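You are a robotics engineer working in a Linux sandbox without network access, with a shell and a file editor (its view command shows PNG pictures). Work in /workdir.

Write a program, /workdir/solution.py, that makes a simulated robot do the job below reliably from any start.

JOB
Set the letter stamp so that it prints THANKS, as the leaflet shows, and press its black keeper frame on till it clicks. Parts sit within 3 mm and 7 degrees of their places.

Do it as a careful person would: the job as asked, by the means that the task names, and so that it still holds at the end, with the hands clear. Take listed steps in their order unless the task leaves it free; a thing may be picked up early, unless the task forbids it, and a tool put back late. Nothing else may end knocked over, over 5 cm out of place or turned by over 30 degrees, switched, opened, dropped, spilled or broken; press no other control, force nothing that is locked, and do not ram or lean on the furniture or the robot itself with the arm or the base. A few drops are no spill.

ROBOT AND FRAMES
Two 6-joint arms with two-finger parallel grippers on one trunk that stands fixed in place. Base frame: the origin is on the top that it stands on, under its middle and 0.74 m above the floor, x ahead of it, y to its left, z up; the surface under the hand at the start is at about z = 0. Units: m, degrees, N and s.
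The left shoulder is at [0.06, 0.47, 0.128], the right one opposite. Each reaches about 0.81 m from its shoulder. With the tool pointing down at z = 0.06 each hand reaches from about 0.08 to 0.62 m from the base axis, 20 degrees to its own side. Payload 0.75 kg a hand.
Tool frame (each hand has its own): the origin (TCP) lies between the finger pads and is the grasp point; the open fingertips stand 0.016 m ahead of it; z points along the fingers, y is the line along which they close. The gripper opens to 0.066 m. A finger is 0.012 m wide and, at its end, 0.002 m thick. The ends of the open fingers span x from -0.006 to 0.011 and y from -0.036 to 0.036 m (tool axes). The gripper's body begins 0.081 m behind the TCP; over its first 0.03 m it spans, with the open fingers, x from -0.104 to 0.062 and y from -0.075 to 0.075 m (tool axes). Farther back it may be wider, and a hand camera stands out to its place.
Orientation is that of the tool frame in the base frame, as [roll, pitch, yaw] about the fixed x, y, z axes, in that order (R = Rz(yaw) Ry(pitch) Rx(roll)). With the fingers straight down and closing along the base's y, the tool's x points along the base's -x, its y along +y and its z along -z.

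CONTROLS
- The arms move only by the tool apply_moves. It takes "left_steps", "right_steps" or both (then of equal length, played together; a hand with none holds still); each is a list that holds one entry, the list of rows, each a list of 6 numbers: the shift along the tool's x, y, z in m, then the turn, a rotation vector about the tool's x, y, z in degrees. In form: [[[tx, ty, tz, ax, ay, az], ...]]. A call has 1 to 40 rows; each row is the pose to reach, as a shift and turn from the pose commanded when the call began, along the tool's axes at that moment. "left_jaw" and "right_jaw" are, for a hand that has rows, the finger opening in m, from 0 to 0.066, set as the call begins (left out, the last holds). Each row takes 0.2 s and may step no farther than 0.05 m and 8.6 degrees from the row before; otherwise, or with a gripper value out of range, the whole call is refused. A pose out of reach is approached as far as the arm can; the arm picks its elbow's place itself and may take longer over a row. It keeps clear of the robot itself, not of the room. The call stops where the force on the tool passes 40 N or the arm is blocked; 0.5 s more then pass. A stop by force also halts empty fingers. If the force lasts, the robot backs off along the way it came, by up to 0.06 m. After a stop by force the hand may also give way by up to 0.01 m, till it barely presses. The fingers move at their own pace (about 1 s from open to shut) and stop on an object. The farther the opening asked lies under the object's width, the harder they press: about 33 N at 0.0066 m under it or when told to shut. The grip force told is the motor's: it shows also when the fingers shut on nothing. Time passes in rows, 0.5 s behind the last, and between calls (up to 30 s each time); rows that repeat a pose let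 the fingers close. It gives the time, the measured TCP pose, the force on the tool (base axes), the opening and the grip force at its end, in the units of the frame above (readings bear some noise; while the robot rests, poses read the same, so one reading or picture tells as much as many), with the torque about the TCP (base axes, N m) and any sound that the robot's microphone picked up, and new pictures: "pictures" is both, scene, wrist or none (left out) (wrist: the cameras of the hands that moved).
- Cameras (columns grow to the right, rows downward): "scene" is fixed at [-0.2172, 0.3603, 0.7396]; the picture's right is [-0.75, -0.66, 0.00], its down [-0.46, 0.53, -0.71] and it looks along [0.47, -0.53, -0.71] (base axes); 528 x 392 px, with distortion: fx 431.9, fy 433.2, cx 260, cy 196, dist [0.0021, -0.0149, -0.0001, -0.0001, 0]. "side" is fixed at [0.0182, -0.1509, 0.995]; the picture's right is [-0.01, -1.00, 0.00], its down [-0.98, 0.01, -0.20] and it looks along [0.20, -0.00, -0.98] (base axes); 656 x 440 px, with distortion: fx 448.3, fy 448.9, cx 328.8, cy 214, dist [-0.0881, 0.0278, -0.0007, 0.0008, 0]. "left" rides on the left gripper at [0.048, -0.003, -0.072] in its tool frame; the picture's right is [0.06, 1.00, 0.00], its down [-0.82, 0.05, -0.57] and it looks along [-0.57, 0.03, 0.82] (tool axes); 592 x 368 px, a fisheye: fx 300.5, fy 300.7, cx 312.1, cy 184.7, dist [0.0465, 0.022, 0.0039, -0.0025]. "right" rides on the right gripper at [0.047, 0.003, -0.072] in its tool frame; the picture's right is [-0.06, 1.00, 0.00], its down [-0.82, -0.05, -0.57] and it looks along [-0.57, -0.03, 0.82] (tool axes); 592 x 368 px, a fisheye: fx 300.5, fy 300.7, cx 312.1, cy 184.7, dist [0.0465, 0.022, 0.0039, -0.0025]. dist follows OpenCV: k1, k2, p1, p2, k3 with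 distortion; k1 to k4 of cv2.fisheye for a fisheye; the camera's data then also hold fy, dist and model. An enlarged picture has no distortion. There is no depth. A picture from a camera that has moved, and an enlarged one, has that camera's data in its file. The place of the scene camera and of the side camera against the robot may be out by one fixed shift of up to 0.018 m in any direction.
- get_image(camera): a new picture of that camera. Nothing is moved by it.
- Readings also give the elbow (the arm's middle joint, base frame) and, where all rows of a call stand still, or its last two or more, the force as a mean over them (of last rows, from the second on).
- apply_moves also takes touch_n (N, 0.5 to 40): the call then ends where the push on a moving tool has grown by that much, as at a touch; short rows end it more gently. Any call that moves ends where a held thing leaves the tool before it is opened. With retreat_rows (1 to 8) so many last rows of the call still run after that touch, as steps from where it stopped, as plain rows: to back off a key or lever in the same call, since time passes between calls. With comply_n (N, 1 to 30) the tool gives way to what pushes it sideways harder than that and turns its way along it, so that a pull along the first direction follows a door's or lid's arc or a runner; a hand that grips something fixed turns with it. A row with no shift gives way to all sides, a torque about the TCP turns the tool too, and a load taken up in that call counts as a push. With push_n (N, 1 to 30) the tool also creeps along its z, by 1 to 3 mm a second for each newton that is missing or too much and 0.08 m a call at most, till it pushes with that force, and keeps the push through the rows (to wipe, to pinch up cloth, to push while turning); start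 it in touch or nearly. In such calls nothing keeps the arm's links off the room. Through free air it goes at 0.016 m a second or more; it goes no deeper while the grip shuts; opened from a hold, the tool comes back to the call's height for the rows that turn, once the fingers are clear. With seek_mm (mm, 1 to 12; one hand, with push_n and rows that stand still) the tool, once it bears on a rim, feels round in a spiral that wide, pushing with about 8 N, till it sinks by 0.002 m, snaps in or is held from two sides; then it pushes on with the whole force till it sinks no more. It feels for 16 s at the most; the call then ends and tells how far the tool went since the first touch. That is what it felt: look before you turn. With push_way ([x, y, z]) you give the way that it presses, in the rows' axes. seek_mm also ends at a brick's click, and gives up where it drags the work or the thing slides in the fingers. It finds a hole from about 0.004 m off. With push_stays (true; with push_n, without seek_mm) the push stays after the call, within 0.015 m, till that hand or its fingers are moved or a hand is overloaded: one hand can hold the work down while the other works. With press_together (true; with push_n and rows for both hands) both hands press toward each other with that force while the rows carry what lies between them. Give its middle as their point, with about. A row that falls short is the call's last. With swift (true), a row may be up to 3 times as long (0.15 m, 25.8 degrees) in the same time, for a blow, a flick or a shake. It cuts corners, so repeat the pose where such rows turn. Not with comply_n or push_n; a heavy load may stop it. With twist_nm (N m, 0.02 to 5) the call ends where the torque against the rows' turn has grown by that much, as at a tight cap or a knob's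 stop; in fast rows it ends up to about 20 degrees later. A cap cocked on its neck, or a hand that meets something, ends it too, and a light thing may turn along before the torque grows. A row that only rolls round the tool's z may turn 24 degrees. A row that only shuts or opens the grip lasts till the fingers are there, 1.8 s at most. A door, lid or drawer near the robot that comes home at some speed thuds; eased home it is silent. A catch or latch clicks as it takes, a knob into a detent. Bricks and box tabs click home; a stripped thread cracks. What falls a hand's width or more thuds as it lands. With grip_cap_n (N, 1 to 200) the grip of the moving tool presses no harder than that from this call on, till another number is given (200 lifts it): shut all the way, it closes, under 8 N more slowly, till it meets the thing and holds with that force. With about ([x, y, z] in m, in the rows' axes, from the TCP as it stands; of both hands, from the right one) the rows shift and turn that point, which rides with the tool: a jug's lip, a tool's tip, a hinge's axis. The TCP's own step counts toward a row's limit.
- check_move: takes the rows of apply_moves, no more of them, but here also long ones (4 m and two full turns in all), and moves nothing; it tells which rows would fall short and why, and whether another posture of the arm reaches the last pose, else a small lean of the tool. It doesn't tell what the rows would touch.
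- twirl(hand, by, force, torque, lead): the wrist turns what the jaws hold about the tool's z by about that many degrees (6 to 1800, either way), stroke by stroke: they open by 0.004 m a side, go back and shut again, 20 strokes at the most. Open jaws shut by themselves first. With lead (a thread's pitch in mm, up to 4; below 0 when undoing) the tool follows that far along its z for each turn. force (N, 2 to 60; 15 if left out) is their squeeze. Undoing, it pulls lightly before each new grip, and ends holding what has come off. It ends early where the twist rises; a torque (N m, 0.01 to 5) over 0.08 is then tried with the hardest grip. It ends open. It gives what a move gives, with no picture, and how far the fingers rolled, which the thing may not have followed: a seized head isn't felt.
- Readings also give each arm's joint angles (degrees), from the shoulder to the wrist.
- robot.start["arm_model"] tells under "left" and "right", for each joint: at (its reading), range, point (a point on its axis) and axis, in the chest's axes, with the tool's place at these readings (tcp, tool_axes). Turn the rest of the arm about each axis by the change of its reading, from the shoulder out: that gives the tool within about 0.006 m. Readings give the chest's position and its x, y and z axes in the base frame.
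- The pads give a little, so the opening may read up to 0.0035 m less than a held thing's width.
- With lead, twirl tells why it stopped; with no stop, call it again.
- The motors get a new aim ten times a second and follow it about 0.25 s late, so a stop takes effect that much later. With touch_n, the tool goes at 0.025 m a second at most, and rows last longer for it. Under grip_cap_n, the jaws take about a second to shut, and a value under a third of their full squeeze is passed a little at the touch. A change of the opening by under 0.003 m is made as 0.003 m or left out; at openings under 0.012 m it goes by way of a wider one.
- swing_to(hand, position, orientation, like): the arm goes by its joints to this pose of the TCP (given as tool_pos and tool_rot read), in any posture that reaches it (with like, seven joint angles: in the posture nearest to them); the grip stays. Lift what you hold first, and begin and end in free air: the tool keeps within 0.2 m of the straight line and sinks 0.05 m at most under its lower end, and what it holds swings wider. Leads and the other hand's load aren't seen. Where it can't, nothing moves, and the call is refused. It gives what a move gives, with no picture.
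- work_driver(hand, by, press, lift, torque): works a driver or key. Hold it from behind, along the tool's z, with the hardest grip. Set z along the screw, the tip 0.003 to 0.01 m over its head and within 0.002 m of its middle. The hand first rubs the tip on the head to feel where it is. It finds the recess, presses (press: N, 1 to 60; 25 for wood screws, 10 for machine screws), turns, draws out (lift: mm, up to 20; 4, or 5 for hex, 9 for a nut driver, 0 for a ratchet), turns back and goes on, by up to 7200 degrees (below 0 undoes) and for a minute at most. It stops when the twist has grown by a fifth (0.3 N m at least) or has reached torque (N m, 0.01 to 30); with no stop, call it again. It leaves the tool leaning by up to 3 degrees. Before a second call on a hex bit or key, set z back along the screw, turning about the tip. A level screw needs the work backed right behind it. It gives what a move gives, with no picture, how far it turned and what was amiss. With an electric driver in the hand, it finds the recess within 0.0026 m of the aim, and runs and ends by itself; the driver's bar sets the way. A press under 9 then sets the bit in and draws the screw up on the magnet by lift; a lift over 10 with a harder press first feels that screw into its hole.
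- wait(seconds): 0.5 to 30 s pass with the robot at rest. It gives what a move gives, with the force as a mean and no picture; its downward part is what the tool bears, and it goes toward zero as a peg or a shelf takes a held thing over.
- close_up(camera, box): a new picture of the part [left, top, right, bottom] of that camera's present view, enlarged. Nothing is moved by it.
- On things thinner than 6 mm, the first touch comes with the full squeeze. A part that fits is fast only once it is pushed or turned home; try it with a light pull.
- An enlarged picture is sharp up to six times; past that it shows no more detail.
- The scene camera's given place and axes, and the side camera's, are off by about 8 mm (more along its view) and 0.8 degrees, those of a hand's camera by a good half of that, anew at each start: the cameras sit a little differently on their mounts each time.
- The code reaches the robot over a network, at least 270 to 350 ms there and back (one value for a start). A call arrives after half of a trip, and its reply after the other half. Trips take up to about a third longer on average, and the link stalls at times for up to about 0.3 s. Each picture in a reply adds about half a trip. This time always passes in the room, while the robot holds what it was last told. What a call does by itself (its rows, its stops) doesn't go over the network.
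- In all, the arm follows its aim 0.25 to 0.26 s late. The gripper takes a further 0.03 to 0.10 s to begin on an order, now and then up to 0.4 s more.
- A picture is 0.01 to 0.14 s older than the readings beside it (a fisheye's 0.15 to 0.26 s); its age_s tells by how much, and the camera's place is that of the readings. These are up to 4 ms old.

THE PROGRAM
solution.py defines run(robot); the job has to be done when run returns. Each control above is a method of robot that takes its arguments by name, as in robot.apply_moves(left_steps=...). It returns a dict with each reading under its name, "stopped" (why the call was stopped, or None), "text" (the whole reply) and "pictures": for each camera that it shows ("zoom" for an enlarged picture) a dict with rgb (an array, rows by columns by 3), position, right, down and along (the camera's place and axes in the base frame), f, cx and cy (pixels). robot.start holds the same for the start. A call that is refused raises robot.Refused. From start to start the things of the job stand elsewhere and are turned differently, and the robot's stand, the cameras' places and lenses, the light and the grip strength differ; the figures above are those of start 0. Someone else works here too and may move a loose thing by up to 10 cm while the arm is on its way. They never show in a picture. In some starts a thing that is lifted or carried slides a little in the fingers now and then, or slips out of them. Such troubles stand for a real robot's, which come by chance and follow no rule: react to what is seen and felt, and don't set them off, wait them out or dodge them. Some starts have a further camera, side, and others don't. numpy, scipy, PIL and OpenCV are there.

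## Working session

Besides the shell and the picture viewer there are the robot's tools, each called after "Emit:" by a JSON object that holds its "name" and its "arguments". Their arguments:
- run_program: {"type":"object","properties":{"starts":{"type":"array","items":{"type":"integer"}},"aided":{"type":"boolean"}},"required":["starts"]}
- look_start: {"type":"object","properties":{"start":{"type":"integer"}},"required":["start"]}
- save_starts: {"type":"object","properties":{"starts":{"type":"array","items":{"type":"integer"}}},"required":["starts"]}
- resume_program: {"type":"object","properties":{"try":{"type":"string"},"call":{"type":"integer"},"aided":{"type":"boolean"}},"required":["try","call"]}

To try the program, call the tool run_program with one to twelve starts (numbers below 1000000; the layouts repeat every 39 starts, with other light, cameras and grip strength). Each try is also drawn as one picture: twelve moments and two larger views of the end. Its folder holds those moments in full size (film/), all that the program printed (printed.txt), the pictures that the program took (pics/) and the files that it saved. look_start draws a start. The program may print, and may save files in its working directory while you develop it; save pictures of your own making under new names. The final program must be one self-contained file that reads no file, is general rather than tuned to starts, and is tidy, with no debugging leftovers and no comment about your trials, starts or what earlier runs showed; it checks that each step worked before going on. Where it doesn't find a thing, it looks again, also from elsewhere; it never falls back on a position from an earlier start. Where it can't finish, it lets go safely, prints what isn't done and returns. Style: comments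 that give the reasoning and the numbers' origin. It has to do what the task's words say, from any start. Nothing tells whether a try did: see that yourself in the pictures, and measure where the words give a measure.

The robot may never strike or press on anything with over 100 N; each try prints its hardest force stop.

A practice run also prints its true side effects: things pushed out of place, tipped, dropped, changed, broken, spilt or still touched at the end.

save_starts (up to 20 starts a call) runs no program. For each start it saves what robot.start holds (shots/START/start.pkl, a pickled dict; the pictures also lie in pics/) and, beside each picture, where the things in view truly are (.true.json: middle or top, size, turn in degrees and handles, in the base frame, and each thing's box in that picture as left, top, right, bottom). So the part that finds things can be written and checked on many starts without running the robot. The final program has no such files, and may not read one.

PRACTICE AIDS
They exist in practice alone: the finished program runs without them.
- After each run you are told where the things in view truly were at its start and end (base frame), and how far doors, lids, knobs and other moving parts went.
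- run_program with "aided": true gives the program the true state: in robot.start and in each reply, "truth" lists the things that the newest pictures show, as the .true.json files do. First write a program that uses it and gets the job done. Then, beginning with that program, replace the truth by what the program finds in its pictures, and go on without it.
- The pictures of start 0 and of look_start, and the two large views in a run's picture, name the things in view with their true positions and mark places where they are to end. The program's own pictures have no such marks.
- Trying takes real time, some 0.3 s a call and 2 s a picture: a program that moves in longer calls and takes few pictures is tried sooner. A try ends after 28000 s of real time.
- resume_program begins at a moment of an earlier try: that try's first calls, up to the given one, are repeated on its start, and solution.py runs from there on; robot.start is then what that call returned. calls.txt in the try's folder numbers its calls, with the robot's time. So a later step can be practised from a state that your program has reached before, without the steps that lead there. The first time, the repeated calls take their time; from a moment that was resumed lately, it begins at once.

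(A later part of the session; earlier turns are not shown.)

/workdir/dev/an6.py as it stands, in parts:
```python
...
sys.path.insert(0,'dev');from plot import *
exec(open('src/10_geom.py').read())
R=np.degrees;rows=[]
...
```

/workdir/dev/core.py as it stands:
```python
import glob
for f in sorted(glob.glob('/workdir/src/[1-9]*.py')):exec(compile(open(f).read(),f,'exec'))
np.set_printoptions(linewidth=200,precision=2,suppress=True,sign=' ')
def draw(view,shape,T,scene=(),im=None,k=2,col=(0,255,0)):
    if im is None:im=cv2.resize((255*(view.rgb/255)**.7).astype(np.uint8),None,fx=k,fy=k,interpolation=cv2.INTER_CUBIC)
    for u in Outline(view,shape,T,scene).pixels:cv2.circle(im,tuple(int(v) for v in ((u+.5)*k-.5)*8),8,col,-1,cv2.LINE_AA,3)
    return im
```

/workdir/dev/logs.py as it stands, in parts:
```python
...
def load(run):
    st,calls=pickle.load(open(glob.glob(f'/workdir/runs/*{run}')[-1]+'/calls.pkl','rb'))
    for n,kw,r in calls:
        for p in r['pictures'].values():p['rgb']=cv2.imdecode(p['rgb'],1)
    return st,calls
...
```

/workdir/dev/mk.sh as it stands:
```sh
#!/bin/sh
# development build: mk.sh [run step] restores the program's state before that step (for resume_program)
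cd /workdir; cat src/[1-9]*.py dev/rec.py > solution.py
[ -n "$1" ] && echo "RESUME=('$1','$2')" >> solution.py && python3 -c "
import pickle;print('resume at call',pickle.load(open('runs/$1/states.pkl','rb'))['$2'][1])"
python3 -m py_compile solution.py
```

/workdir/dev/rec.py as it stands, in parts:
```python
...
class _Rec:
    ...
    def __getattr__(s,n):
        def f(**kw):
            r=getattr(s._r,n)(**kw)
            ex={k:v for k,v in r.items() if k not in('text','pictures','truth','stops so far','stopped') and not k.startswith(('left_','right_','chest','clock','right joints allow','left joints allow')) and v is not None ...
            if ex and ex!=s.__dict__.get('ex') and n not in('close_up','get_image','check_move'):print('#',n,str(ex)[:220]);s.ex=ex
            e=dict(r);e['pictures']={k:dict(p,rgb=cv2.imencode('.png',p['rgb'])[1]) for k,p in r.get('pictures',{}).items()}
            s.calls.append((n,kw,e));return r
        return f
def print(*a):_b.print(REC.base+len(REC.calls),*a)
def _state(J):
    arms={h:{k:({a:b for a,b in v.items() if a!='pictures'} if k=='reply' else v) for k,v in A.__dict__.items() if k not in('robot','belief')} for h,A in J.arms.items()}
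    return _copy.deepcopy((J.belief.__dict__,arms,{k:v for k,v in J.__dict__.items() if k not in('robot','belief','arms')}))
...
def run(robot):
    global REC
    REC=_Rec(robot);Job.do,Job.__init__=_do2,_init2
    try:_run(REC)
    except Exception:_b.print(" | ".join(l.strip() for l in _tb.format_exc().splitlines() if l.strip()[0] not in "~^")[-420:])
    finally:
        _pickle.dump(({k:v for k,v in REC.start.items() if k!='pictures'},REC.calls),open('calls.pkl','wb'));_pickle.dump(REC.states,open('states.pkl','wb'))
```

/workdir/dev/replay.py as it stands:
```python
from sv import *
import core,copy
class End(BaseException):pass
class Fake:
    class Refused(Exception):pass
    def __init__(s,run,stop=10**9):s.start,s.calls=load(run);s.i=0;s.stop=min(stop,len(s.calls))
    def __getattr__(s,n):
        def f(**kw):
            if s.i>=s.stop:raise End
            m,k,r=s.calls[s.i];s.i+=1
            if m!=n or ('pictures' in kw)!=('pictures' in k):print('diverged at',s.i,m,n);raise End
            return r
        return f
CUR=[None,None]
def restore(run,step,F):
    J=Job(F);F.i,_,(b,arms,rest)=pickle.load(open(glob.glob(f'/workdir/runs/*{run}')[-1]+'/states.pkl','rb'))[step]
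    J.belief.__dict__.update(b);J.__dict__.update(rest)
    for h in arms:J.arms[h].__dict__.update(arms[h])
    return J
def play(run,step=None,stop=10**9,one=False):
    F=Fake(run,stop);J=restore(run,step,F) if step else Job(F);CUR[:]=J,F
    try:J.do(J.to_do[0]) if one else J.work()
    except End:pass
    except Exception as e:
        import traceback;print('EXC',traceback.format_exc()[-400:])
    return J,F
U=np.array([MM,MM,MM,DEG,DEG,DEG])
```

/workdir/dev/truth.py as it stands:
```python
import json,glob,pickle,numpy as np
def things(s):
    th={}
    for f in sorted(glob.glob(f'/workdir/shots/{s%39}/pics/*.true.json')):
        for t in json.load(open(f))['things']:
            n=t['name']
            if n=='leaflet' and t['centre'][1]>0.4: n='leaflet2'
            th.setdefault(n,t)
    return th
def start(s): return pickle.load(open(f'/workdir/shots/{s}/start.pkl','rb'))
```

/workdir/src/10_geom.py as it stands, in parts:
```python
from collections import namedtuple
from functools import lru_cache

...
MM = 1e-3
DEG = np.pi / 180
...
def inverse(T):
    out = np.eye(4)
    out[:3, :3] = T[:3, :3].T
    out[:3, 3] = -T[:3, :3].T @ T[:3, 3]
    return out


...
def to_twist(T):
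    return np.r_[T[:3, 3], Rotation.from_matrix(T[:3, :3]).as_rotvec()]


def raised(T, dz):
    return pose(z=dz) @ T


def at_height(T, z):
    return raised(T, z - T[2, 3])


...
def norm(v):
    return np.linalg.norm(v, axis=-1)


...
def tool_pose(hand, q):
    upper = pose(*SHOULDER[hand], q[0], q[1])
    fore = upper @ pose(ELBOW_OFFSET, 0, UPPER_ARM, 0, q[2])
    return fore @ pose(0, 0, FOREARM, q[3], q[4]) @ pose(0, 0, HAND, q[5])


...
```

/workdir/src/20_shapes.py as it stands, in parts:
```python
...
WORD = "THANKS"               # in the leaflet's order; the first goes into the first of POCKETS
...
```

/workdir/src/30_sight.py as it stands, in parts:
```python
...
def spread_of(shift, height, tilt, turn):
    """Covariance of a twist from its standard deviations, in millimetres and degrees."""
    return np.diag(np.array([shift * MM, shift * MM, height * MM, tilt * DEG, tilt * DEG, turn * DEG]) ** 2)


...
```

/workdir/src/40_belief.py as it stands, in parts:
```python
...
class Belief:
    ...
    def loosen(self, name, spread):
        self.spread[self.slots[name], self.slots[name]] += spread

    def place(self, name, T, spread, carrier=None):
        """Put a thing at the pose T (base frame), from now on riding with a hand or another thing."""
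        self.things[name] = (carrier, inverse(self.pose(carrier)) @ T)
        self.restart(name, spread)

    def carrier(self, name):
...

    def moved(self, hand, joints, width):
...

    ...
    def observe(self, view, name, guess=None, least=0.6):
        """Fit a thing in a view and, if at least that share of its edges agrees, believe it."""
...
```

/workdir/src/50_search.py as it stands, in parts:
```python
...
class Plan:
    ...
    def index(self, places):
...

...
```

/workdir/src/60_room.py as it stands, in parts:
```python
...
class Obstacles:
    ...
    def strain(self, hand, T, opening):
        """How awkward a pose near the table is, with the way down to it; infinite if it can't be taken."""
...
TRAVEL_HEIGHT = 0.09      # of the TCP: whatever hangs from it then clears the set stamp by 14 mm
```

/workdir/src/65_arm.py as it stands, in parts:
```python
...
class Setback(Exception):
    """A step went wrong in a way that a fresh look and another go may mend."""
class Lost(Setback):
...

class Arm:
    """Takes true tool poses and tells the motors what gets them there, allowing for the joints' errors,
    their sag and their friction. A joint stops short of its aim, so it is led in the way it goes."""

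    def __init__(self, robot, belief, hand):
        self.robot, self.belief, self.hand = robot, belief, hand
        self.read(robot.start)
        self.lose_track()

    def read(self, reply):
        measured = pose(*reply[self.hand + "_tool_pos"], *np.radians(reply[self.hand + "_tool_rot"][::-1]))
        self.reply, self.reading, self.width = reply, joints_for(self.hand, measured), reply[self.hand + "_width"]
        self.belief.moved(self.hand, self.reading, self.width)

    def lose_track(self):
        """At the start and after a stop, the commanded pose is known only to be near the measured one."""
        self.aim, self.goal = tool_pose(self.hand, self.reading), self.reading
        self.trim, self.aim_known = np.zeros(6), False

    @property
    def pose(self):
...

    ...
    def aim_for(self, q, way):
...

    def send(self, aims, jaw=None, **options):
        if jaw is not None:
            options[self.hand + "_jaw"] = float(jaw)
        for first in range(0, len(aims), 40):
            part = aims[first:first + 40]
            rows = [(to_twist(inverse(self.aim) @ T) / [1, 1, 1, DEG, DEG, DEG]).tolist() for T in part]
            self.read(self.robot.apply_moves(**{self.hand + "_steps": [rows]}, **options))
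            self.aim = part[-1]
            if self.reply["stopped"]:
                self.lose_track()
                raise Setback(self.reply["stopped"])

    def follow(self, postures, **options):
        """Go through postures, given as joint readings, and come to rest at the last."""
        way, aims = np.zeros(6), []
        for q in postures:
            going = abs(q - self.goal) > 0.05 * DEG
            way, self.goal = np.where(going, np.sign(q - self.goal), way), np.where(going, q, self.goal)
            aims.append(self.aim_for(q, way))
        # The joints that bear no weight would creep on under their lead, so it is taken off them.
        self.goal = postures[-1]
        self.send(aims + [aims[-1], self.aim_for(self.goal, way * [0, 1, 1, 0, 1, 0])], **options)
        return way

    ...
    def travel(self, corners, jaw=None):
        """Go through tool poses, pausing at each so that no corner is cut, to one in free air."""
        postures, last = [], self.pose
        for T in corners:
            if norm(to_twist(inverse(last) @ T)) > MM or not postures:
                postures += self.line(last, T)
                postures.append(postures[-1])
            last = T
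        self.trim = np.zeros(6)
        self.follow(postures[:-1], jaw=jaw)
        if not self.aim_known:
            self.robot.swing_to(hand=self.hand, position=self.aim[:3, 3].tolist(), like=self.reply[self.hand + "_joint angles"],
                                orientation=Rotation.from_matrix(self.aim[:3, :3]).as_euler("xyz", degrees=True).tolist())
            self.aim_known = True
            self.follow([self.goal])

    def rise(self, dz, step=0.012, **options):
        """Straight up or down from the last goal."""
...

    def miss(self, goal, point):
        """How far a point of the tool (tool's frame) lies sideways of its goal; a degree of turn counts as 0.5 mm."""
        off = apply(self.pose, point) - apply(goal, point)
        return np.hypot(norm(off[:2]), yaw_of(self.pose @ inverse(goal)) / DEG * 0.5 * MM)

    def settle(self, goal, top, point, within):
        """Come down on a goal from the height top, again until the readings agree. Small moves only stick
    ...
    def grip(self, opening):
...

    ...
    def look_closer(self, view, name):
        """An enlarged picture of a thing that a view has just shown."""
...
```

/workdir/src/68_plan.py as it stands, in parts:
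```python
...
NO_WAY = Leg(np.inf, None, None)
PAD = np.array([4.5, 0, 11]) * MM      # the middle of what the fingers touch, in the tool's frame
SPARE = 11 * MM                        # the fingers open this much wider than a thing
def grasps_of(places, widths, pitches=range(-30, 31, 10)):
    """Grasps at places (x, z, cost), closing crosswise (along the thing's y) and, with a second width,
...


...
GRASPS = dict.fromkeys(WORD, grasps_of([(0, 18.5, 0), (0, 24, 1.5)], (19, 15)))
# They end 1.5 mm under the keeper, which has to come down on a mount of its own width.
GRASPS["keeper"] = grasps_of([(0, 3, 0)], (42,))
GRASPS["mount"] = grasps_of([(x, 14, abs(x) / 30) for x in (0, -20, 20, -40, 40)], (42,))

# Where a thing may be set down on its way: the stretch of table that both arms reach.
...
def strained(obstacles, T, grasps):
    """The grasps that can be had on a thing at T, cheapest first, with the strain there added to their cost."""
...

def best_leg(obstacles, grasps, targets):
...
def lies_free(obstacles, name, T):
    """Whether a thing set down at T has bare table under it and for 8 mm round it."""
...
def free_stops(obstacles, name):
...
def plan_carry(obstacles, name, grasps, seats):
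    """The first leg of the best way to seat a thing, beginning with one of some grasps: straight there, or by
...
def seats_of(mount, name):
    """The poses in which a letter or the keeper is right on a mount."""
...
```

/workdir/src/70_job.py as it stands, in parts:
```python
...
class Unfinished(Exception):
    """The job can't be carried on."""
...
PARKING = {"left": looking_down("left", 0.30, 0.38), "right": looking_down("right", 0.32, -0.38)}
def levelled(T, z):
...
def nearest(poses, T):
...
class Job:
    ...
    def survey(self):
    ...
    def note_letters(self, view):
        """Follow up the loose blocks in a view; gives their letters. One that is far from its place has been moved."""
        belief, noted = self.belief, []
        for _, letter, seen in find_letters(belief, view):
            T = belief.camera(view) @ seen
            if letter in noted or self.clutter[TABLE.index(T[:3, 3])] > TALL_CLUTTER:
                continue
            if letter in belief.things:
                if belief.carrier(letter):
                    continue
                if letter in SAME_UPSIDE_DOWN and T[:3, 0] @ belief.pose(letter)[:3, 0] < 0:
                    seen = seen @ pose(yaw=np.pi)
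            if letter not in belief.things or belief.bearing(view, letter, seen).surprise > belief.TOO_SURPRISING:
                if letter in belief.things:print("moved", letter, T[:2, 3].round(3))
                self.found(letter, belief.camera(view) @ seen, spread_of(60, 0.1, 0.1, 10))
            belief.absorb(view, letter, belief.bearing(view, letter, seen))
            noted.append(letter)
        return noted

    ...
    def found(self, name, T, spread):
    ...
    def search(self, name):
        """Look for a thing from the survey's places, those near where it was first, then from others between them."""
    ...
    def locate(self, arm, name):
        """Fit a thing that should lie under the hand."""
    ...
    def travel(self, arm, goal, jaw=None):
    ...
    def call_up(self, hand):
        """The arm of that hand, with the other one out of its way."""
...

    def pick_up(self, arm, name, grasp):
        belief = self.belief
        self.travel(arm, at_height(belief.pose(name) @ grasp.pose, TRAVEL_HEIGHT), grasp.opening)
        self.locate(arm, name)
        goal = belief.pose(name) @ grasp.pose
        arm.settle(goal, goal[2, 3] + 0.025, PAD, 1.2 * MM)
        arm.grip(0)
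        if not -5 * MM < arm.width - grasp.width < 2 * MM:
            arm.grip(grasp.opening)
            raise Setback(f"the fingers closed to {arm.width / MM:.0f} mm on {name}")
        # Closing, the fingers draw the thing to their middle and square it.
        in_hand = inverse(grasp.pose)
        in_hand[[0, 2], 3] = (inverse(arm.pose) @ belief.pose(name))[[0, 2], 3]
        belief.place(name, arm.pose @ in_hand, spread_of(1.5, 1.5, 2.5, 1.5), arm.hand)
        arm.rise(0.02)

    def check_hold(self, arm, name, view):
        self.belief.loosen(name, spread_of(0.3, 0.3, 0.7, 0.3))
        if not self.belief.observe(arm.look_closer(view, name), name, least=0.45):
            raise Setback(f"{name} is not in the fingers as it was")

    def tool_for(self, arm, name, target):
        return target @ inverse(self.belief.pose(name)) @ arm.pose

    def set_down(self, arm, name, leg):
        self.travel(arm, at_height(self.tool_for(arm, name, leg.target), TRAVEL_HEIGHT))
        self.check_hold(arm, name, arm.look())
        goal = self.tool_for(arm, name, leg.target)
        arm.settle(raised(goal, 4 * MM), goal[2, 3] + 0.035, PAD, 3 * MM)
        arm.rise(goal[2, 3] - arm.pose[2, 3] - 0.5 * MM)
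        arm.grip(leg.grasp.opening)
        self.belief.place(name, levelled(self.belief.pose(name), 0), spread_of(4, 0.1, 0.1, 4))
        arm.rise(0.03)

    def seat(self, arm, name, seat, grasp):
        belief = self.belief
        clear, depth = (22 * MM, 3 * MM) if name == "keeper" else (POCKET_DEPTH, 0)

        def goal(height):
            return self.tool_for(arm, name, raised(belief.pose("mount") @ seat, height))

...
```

```bash
cd /workdir/dev && python3 -c "
from sv import *
st,calls=load('015_start1')
print([(i,r['heard']) for i,(n,k,r) in enumerate(calls) if r.get('heard')])
print(calls[259][2]['text'])
"; cat logs.py
```

```text
[(260, 'snap')]
clock: 623.0
left_tool_pos: [0.2925, 0.3764, 0.2533]
left_tool_rot: [-179.5, 3.2, 93.9]
left_ft_force: [0.2, 0.2, 0.5]
left_mean force: [-0.04, 0.06, -0.13]
left_torque: [0.02, 0.01, -0.03]
left_width: 0.0297
left_grip_force: 0.1
left_joint angles: [19.5, -20.9, 0.0, 106.5, 3.1, 93.6, -66.5]
left_elbow: [0.0119, 0.487, 0.43]
right_tool_pos: [0.1487, -0.1196, 0.0481]
right_tool_rot: [177.4, 0.7, -152.3]
right_ft_force: [-0.3, -2.9, 21.2]
right_mean force: [-0.68, -3.08, 20.66]
right_torque: [-0.78, 0.07, -0.07]
right_width: 0.0304
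right_grip_force: 2.5
right_joint angles: [75.1, 8.8, 0.0, 115.2, 1.6, 53.7, 46.4]
right_elbow: [0.087, -0.3689, 0.4151]
right joints allow a turn about the tool's z of: [130.0, -220.0]
chest position: [-0.0001, -0.0001, 0.128]
chest axes: [[1.0, 0.0, 0.0001], [0.0, 1.0, -0.0001], [-0.0001, 0.0001, 1.0]]
import pickle,cv2,numpy as np,glob
def load(run):
    st,calls=pickle.load(open(glob.glob(f'/workdir/runs/*{run}')[-1]+'/calls.pkl','rb'))
    for n,kw,r in calls:
        for p in r['pictures'].values():p['rgb']=cv2.imdecode(p['rgb'],1)
    return st,calls
def shots(run):
    st,calls=load(run);last=st;out=[]
    for i,(n,kw,r) in enumerate(calls):
        if 'right_tool_pos' in r:last=r
        for k,p in r['pictures'].items():out.append(dict(hand=kw.get('camera',k),pic=p,read=last,truth=r.get('truth'),zoom=k=='zoom',call=i+1))
    return out
def tile(ims,n,w=None):
    ims=[cv2.resize(i,None,fx=w/i.shape[1],fy=w/i.shape[1],interpolation=cv2.INTER_AREA) if w else i for i in ims]
    h=max(i.shape[0] for i in ims);W=max(i.shape[1] for i in ims)
    ims=[np.pad(i,((0,h-i.shape[0]),(0,W-i.shape[1]),(0,0))) for i in ims]
    while len(ims)%n:ims.append(ims[0]*0)
    return np.vstack([np.hstack(ims[k:k+n]) for k in range(0,len(ims),n)])
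def save(im,name='m1'):cv2.imwrite(f'/workdir/dev/{name}.png',np.ascontiguousarray(im[...,::-1]))
```

```bash
cd /workdir && python3 - <<'E'
import re
p='src/65_arm.py';s=open(p).read()
s=s.replace('''    def __init__(self, robot, belief, hand):
        self.robot, self.belief, self.hand = robot, belief, hand
        self.read(robot.start)
''','''    COMPLIANCE = np.array([0, 0.21, 0.17, 0.7, 0.7, 0]) * DEG      # a joint's give for each N m

    def __init__(self, robot, belief, hand):
        self.robot, self.belief, self.hand = robot, belief, hand
        self.grasp, self.heard = None, ""
        self.read(robot.start)
''')
s=s.replace('''        self.belief.moved(self.hand, self.reading, self.width)
''','''        self.heard += reply.get("heard") or ""
        self.belief.moved(self.hand, self.reading, self.width)
''')
s=s.replace('''        self.trim, self.aim_known = np.zeros(6), False
''','''        self.way, self.trim, self.aim_known = np.zeros(6), np.zeros(6), False
''')
s=s.replace('''            self.read(self.robot.apply_moves(**{self.hand + "_steps": [rows]}, **options))
            self.aim = part[-1]
            if self.reply["stopped"]:
                self.lose_track()
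                raise Setback(self.reply["stopped"])
''','''            try:
                self.read(self.robot.apply_moves(**{self.hand + "_steps": [rows]}, **options))
                self.aim, stopped = part[-1], self.reply["stopped"]
            except self.robot.Refused as why:
                stopped = str(why)
            if stopped:
                self.lose_track()
                raise Setback(stopped)
''')
s=s.replace('''        self.goal = postures[-1]
        self.send(aims + [aims[-1], self.aim_for(self.goal, way * [0, 1, 1, 0, 1, 0])], **options)
''','''        self.goal, self.way = postures[-1], way * [0, 1, 1, 0, 1, 0]
        self.send(aims + [aims[-1], self.aim_for(self.goal, self.way)], **options)
''')
s=s.replace('''            self.robot.swing_to(hand=self.hand, position=self.aim[:3, 3].tolist(), like=self.reply[self.hand + "_joint angles"],
                                orientation=Rotation.from_matrix(self.aim[:3, :3]).as_euler("xyz", degrees=True).tolist())
            self.aim_known = True
            self.follow([self.goal])
''','''            with suppress(self.robot.Refused):
                self.robot.swing_to(hand=self.hand, position=self.aim[:3, 3].tolist(), like=self.reply[self.hand + "_joint angles"],
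                                    orientation=Rotation.from_matrix(self.aim[:3, :3]).as_euler("xyz", degrees=True).tolist())
                self.aim_known = True
            self.follow([self.goal])
''')
s=s.replace('''    def miss(self, goal, point):''','''    def press(self, *forces):
        """Push on what the tool rests on with each force in turn; gives the force read at the end. Each joint
        is wound up by its own share of the load, since merely aiming lower would also push the work aside."""
        heights = np.array([tool_pose(self.hand, self.goal + 1e-4 * unit)[2, 3] for unit in np.eye(6)])
        levers = (tool_pose(self.hand, self.goal)[2, 3] - heights) / 1e-4
        self.send([self.aim_for(self.goal + self.COMPLIANCE * levers * force, self.way) for force in forces + forces[-1:] * 2])
        return self.reply[self.hand + "_ft_force"][2]

    def miss(self, goal, point):''')
open(p,'w').write(s)
p='src/10_geom.py';s=open(p).read()
s=s.replace("from functools import","from contextlib import suppress\nfrom functools import")
open(p,'w').write(s)
p='src/68_plan.py';s=open(p).read()
s=s.replace('''GRASPS["keeper"] = grasps_of([(0, 3, 0)], (42,))
''','''GRASPS["keeper"] = grasps_of([(0, 3, 0), (0, 5.5, 1.5)], (42,))
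''')
s=s.replace('''GRASPS["mount"] = grasps_of([(x, 14, abs(x) / 30) for x in (0, -20, 20, -40, 40)], (42,))
''','''

def presses_at(x):
    """Tool poses in the mount's frame with the open fingers astride the letters, 6 mm over the keeper's rails."""
    return grasps_of([(x, 41.5, 0)], (19,), pitches=(-10, 0, 10))

''')
open(p,'w').write(s)

p='src/70_job.py';s=open(p).read()
head=s[:s.index("    def pick_up(")]
head=head.replace('''                if letter in belief.things:print("moved", letter, T[:2, 3].round(3))
''','''                if letter in belief.things:debug("moved", letter, T[:2, 3].round(3))
''')
body='''    def pick_up(self, arm, name, grasp):
        belief = self.belief
        self.travel(arm, at_height(belief.pose(name) @ grasp.pose, TRAVEL_HEIGHT), grasp.width + SPARE)
        self.locate(arm, name)
        goal = belief.pose(name) @ grasp.pose
        arm.settle(goal, goal[2, 3] + 0.025, PAD, 1.2 * MM)
        if arm.pose[2, 3] > goal[2, 3] + 5 * MM:
            raise Setback(f"the fingers came down on something over {name}")
        arm.grip(0)
        if not -4 * MM < arm.width - grasp.width < 2 * MM:
            closed = arm.width
            arm.grip(grasp.width + SPARE)
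            raise Setback(f"the fingers closed to {closed / MM:.0f} mm on {name}")
        # Closing, the fingers draw the thing to their middle and square it.
        in_hand = inverse(grasp.pose)
        in_hand[[0, 2], 3] = (inverse(arm.pose) @ belief.pose(name))[[0, 2], 3]
        belief.place(name, arm.pose @ in_hand, spread_of(1.5, 1.5, 2.5, 1.5), arm.hand)
        arm.grasp = grasp
        arm.rise(0.02)

    def check_hold(self, arm, name):
        """Find how a thing sits in the fingers; gives the hand's view."""
        belief, view = self.belief, arm.look()
        if arm.width < arm.grasp.width - 4 * MM:
            raise Lost(name)
        closer = arm.look_closer(view, name)
        belief.loosen(name, spread_of(0.3, 0.3, 0.7, 0.3))
        fit = belief.fit(closer, name); debug("hold", fit and "%.2f %.0f" % (fit.share, fit.surprise), quiet=fit and fit.share > .8 and fit.surprise < 15)
        if not belief.observe(closer, name, least=0.75):
            before = belief.pose(name)
            belief.loosen(name, spread_of(3, 4, 8, 2))
            if not belief.observe(closer, name):
                raise Askew(name)
            slide = to_twist(inverse(before) @ belief.pose(name))
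            debug("slide", (slide / [MM, MM, MM, DEG, DEG, DEG]).round(1))
            if norm(slide[:3]) > 2 * MM or norm(slide[3:]) > 4 * DEG:
                raise Setback(f"{name} has slid in the fingers")
        return view

    def tool_for(self, arm, name, target):
        return target @ inverse(self.belief.pose(name)) @ arm.pose

    def set_down(self, arm, name, stop):
        self.travel(arm, at_height(self.tool_for(arm, name, stop), TRAVEL_HEIGHT))
        self.note_letters(self.check_hold(arm, name))
        if not lies_free(self.obstacles(name), name, stop):
            raise Setback(f"something lies where {name} was to be set down")
        self.let_go(arm, name, stop)

    def let_go(self, arm, name, stop):
        goal = self.tool_for(arm, name, stop)
        arm.settle(raised(goal, 4 * MM), goal[2, 3] + 0.035, PAD, 3 * MM)
        arm.rise(goal[2, 3] - arm.pose[2, 3] - 0.5 * MM)
        arm.grip(arm.grasp.width + SPARE)
        self.belief.place(name, levelled(self.belief.pose(name), 0), spread_of(4, 0.1, 0.1, 4))
        arm.rise(0.03)

    # ---- putting the stamp together

    def offset(self, name, seat):
        """The twist from a seat (mount's frame) to the thing that belongs there."""
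        return to_twist(inverse(self.belief.pose("mount") @ seat) @ self.belief.pose(name))

    def line_up(self, arm, name, seat, height):
        """Bring a held thing to a height right over its seat, seeing both in one picture."""
        belief = self.belief

        def goal():
            return self.tool_for(arm, name, raised(belief.pose("mount") @ seat, height))

        def look():
            if not belief.observe(self.check_hold(arm, name), "mount"):
                raise Lost("mount")

        over = at_height(goal(), TRAVEL_HEIGHT)
        if name == "keeper":      # from straight above, it hides the mount
            beside = [pose(*belief.pose("mount")[:3, 1] * side) @ over for side in (-0.045, 0.045)]
            over = min(beside, key=lambda T: self.obstacles().strain(arm.hand, T, arm.grasp.width))
        self.travel(arm, over)
        look()
        for _ in range(3):
            point = (inverse(arm.pose) @ belief.pose(name))[:3, 3]
            arm.settle(goal(), goal()[2, 3] + 0.025, point, 0.7 * MM)
            look()
            debug("miss %.1f" % (arm.miss(goal(), point) / MM), quiet=True)
            if arm.miss(goal(), point) < 1.1 * MM:      # the foot's chamfer takes up 1.8 mm
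                return

    def seat(self, arm, name, seat):
        # Heights over the seat: clear of it; 4.5 mm past where it could catch; and where it is let go.
        clear, entered, rest = np.array((25.5, 14.5, 3) if name == "keeper" else (12.5, 4.5, 0)) * MM
        self.line_up(arm, name, seat, clear)
        arm.rise(entered - self.offset(name, seat)[2], step=0.003)
        debug("entered", (self.offset(name, seat) / [MM, MM, MM, DEG, DEG, DEG]).round(1), quiet=True)
        if self.offset(name, seat)[2] > entered + 2 * MM:
            arm.press(3, 6)      # more than the joints' friction, too little to harm
            caught = self.offset(name, seat)[2] > entered + 2 * MM
            debug("nudged", (self.offset(name, seat) / [MM, MM, MM, DEG, DEG, DEG]).round(1))
            arm.press(0)
            if caught:
                arm.rise(0.02)
                self.belief.loosen("mount", spread_of(3, 0, 0, 2))
                raise Setback(f"{name} did not go in")
        arm.rise(rest - entered, step=0.003)
        debug("down", (self.offset(name, seat) / [MM, MM, MM, DEG, DEG, DEG]).round(1), quiet=True)
        arm.grip(arm.grasp.width + SPARE)
        self.belief.loosen("mount", spread_of(1.5, 0, 0, 1))
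        self.belief.place(name, self.belief.pose("mount") @ seat, spread_of(0.5, 3, 3, 1), "mount")
        arm.rise(0.03)

    def check_seated(self, arm, name):
        """Look whether a thing that was let go on the mount sits in its place; if not, it counts as loose."""
        belief, view = self.belief, arm.look()
        if not belief.observe(view, "mount"):
            raise Lost("mount")
        seat = nearest(seats_of(np.eye(4), name), inverse(belief.pose("mount")) @ belief.pose(name))
        closer = arm.look_closer(view, name)
        seen = belief.observe(closer, name)
        off = self.offset(name, seat)
        debug("after", seen, (off / [MM, MM, MM, DEG, DEG, DEG]).round(1), quiet=seen and abs(off[2]) < 2 * MM)
        # Caught on a pocket's rim, a block stands 9 mm high or leans by 20 degrees and more.
        if seen and off[2] < 4 * MM and norm(off[3:]) < 6 * DEG:
            return belief.place(name, belief.pose("mount") @ seat, spread_of(0.2, 0.2, 0.2, 0.2), "mount")
        belief.place(name, raised(belief.pose("mount") @ seat, 5 * MM), spread_of(3, 6, 10, 5))
        if not belief.observe(closer, name):
            raise Lost(name)
        raise Setback(f"{name} does not sit right")

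    def next_leg(self, name):
        belief, obstacles, hand = self.belief, self.obstacles(name), self.belief.carrier(name)
        if hand is None:
            grasps = strained(obstacles, belief.pose(name), GRASPS[name])
        else:
            grasps = [self.arms[hand].grasp._replace(cost=0, pose=inverse(belief.pose(name)) @ belief.pose(hand))]
        leg = plan_carry(obstacles, name, grasps, seats_of(belief.pose("mount"), name))
        return best_leg(obstacles, grasps, free_stops(obstacles, name)) if hand and leg is NO_WAY else leg

    def fit(self, name):
        """Carry a thing to its seat, from wherever it is by now."""
        belief, arm = self.belief, None
        while belief.carrier(name) != "mount":
            leg = self.next_leg(name)
            if leg is NO_WAY:
                raise Unfinished(f"there is no way to bring {name} to its place")
            debug(name, leg.grasp.hand, "%.1f" % leg.cost, "" if leg.target[2, 3] > 5 * MM else leg.target[:2, 3], quiet=leg.cost < 2)
            seat, arm = inverse(belief.pose("mount")) @ leg.target, self.call_up(leg.grasp.hand)
            if not arm.held:
                self.pick_up(arm, name, leg.grasp)
            if leg.target[2, 3] > 5 * MM:
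                self.seat(arm, name, seat)
            else:
                self.set_down(arm, name, leg.target)
        self.check_seated(arm or self.hover_over(name), name)

    def hover_over(self, name):
        """An arm, brought to where it has a good view of a thing."""
        T = self.belief.pose(name)
        grasps = strained(self.obstacles(name), raised(T, 0.03), GRASPS[name])
        if not grasps:
            raise Unfinished(f"{name} is out of reach")
        arm = self.call_up(grasps[0].hand)
        self.travel(arm, raised(T @ grasps[0].pose, 0.03), grasps[0].width + SPARE)
        return arm

    def choose_direction(self):
        """The mount is the same from both ends, so the word begins at the end that is easier on the arms."""
        def cost(mount):
            return sum(min(20, plan_carry(obstacles, name, grasps, seats_of(mount, name)).cost) for name, obstacles, grasps in letters)
        letters = [(name, self.obstacles(name), strained(self.obstacles(name), self.belief.pose(name), GRASPS[name])) for name in WORD]
        mount = self.belief.pose("mount")
        self.found("mount", min([mount, mount @ pose(yaw=np.pi)], key=cost), spread_of(3, 0.3, 0.1, 1))

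    def click(self):
        """Press the keeper till it is heard to snap: in the middle and, failing that, toward either end."""
        belief = self.belief
        for x in (0, 44, -44):
            if any(word in arm.heard for arm in self.arms.values() for word in ("snap", "click")):
                return
            for press in strained(self.obstacles(), belief.pose("mount"), presses_at(x))[:1]:
                arm = self.call_up(press.hand)
                self.travel(arm, raised(belief.pose("mount") @ press.pose, 0.03), press.width + SPARE)
                if not belief.observe(arm.look(), "mount"):
                    raise Lost("mount")
                goal = belief.pose("mount") @ press.pose
                arm.settle(goal, goal[2, 3] + 0.025, PAD, 1.2 * MM)
                arm.rise(goal[2, 3] - arm.pose[2, 3] - 6 * MM, step=0.003)
                heard, force = arm.heard, 5
                # Push fits take up to 30 N, and the robot stops at 40 N.
                while force < 50 and arm.press(force - 2, force) < 32 and arm.heard == heard:
                    debug("press", force, arm.reply[arm.hand + "_ft_force"], "%.1f" % ((arm.pose[2, 3] - goal[2, 3]) / MM), quiet=True)
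                    force += 5
                debug("pressed", press.hand, x, force, arm.reply[arm.hand + "_ft_force"], arm.heard)
                arm.press(*np.linspace(force, 0, 4))
                arm.rise(0.04)
        if not any(word in arm.heard for arm in self.arms.values() for word in ("snap", "click")):
            raise Unfinished("the keeper would not click")

    # ---- the whole

    def recover(self, why):
        belief = self.belief
        for arm in self.arms.values():
            for name in arm.held:
                arm.grip(0)
                if arm.width < arm.grasp.width - 4 * MM:
                    belief.place(name, levelled(belief.pose(name), 0), spread_of(30, 0.1, 0.1, 30))
                    why = Lost(name)
                elif isinstance(why, Askew):
                    self.put_away(arm, name)
        if isinstance(why, Lost):
            self.search(why.name)

    def put_away(self, arm, name):
        """Set a held thing down on any free spot."""
        obstacles, grasp = self.obstacles(name), arm.grasp._replace(pose=inverse(self.belief.pose(name)) @ arm.pose)
        leg = best_leg(obstacles, [grasp], free_stops(obstacles, name))
        if leg is NO_WAY:
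            raise Unfinished(f"there is nowhere to set {name} down")
        self.travel(arm, at_height(leg.target @ grasp.pose, TRAVEL_HEIGHT))
        self.let_go(arm, name, leg.target)

    def do(self, step):
        if step == "survey":
            self.survey()
            for name in [*WORD, "keeper", "mount"]:
                if name not in self.belief.things:
                    self.search(name)
            self.choose_direction()
        elif step == "click":
            self.click()
        else:
            self.fit(step)

    def work(self):
        why, setbacks = None, 0
        while self.to_do:
            try:
                if why:
                    self.recover(why)
                self.do(self.to_do[0])
                self.to_do.pop(0)
                why, setbacks = None, 0
            except Setback as setback:
                print(f"{self.to_do[0]}: {setback}")
                why, setbacks = setback, setbacks + 1
                if setbacks > 12:
                    raise Unfinished(f"{self.to_do[0]} went wrong too often")

    def finish(self):
        for arm in self.arms.values():
            with suppress(Setback, Unfinished):
                for name in arm.held:
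                    self.put_away(arm, name)
            with suppress(Setback):
                self.travel(arm, PARKING[arm.hand])


def run(robot):
    job = Job(robot)
    try:
        job.work()
        print("The stamp is set and its keeper has clicked.")
    except Unfinished as why:
        print(f"Stopped, as {why}. Not done: {', '.join(job.to_do)}.")
    job.finish()
'''
open(p,'w').write(head+body)
p='src/65_arm.py';s=open(p).read()
s=s.replace('''class Arm:''','''class Askew(Setback):
    def __init__(self, name):
        super().__init__(f"it can't be seen how {name} sits in the fingers")


class Arm:''')
open(p,'w').write(s)
p='dev/rec.py';s=open(p).read()
s=s.replace('''def _state(J)''','''LOG=[]
def debug(*a,quiet=False):
    LOG.append(' '.join(map(str,(REC.base+len(REC.calls),*a))))
    if not quiet:print(*a)
def _state(J)''')
s=s.replace("def print(*a):_b.print(REC.base+len(REC.calls),*a)","def print(*a):_b.print(REC.base+len(REC.calls),*a)")
s=s.replace("    finally:\n","    finally:\n        open('log.txt','w').write('\\n'.join(LOG)+'\\n')\n")
s=s.replace("if ex and ex!=s.__dict__.get('ex') and","if ex and")
open(p,'w').write(s)
p='dev/core.py';s=open(p).read()
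s+="def debug(*a,quiet=False):print(*a)\n"
open(p,'w').write(s)
E
sh dev/mk.sh && cd dev && python3 - <<'E'
from replay import *
import time
t=time.time();J,F=play('015_start1',one=True);print(time.time()-t,F.i,J.belief.pose('mount')[:2].round(3))
print(strained(J.obstacles(),J.belief.pose('mount'),presses_at(0))[:1])
E
```

```text
12.682668447494507 27 [[ 0.87 -0.49 -0.    0.15]
 [ 0.49  0.87  0.   -0.13]]
[Grasp(cost=np.float64(4.990326331696586e-05), hand='right', pose=array([[-1.  ,  0.  ,  0.  ,  0.  ],
       [ 0.  ,  1.  ,  0.  ,  0.  ],
       [-0.  ,  0.  , -1.  ,  0.05],
       [ 0.  ,  0.  ,  0.  ,  1.  ]]), width=0.019, crosswise=True)]
```

```bash
cd /workdir && python3 - <<'E'
p='dev/rec.py';s=open(p).read()
s=s.replace("if ex and n not in('close_up','get_image','check_move'):print('#',n,str(ex)[:220]);s.ex=ex","if ex and n not in('close_up','get_image','check_move'):debug('#',n,str(ex)[:220],quiet=ex==s.__dict__.get('ex'))\n            s.ex=ex")
open(p,'w').write(s)
E
sh dev/mk.sh
```

```text
(no output)
```

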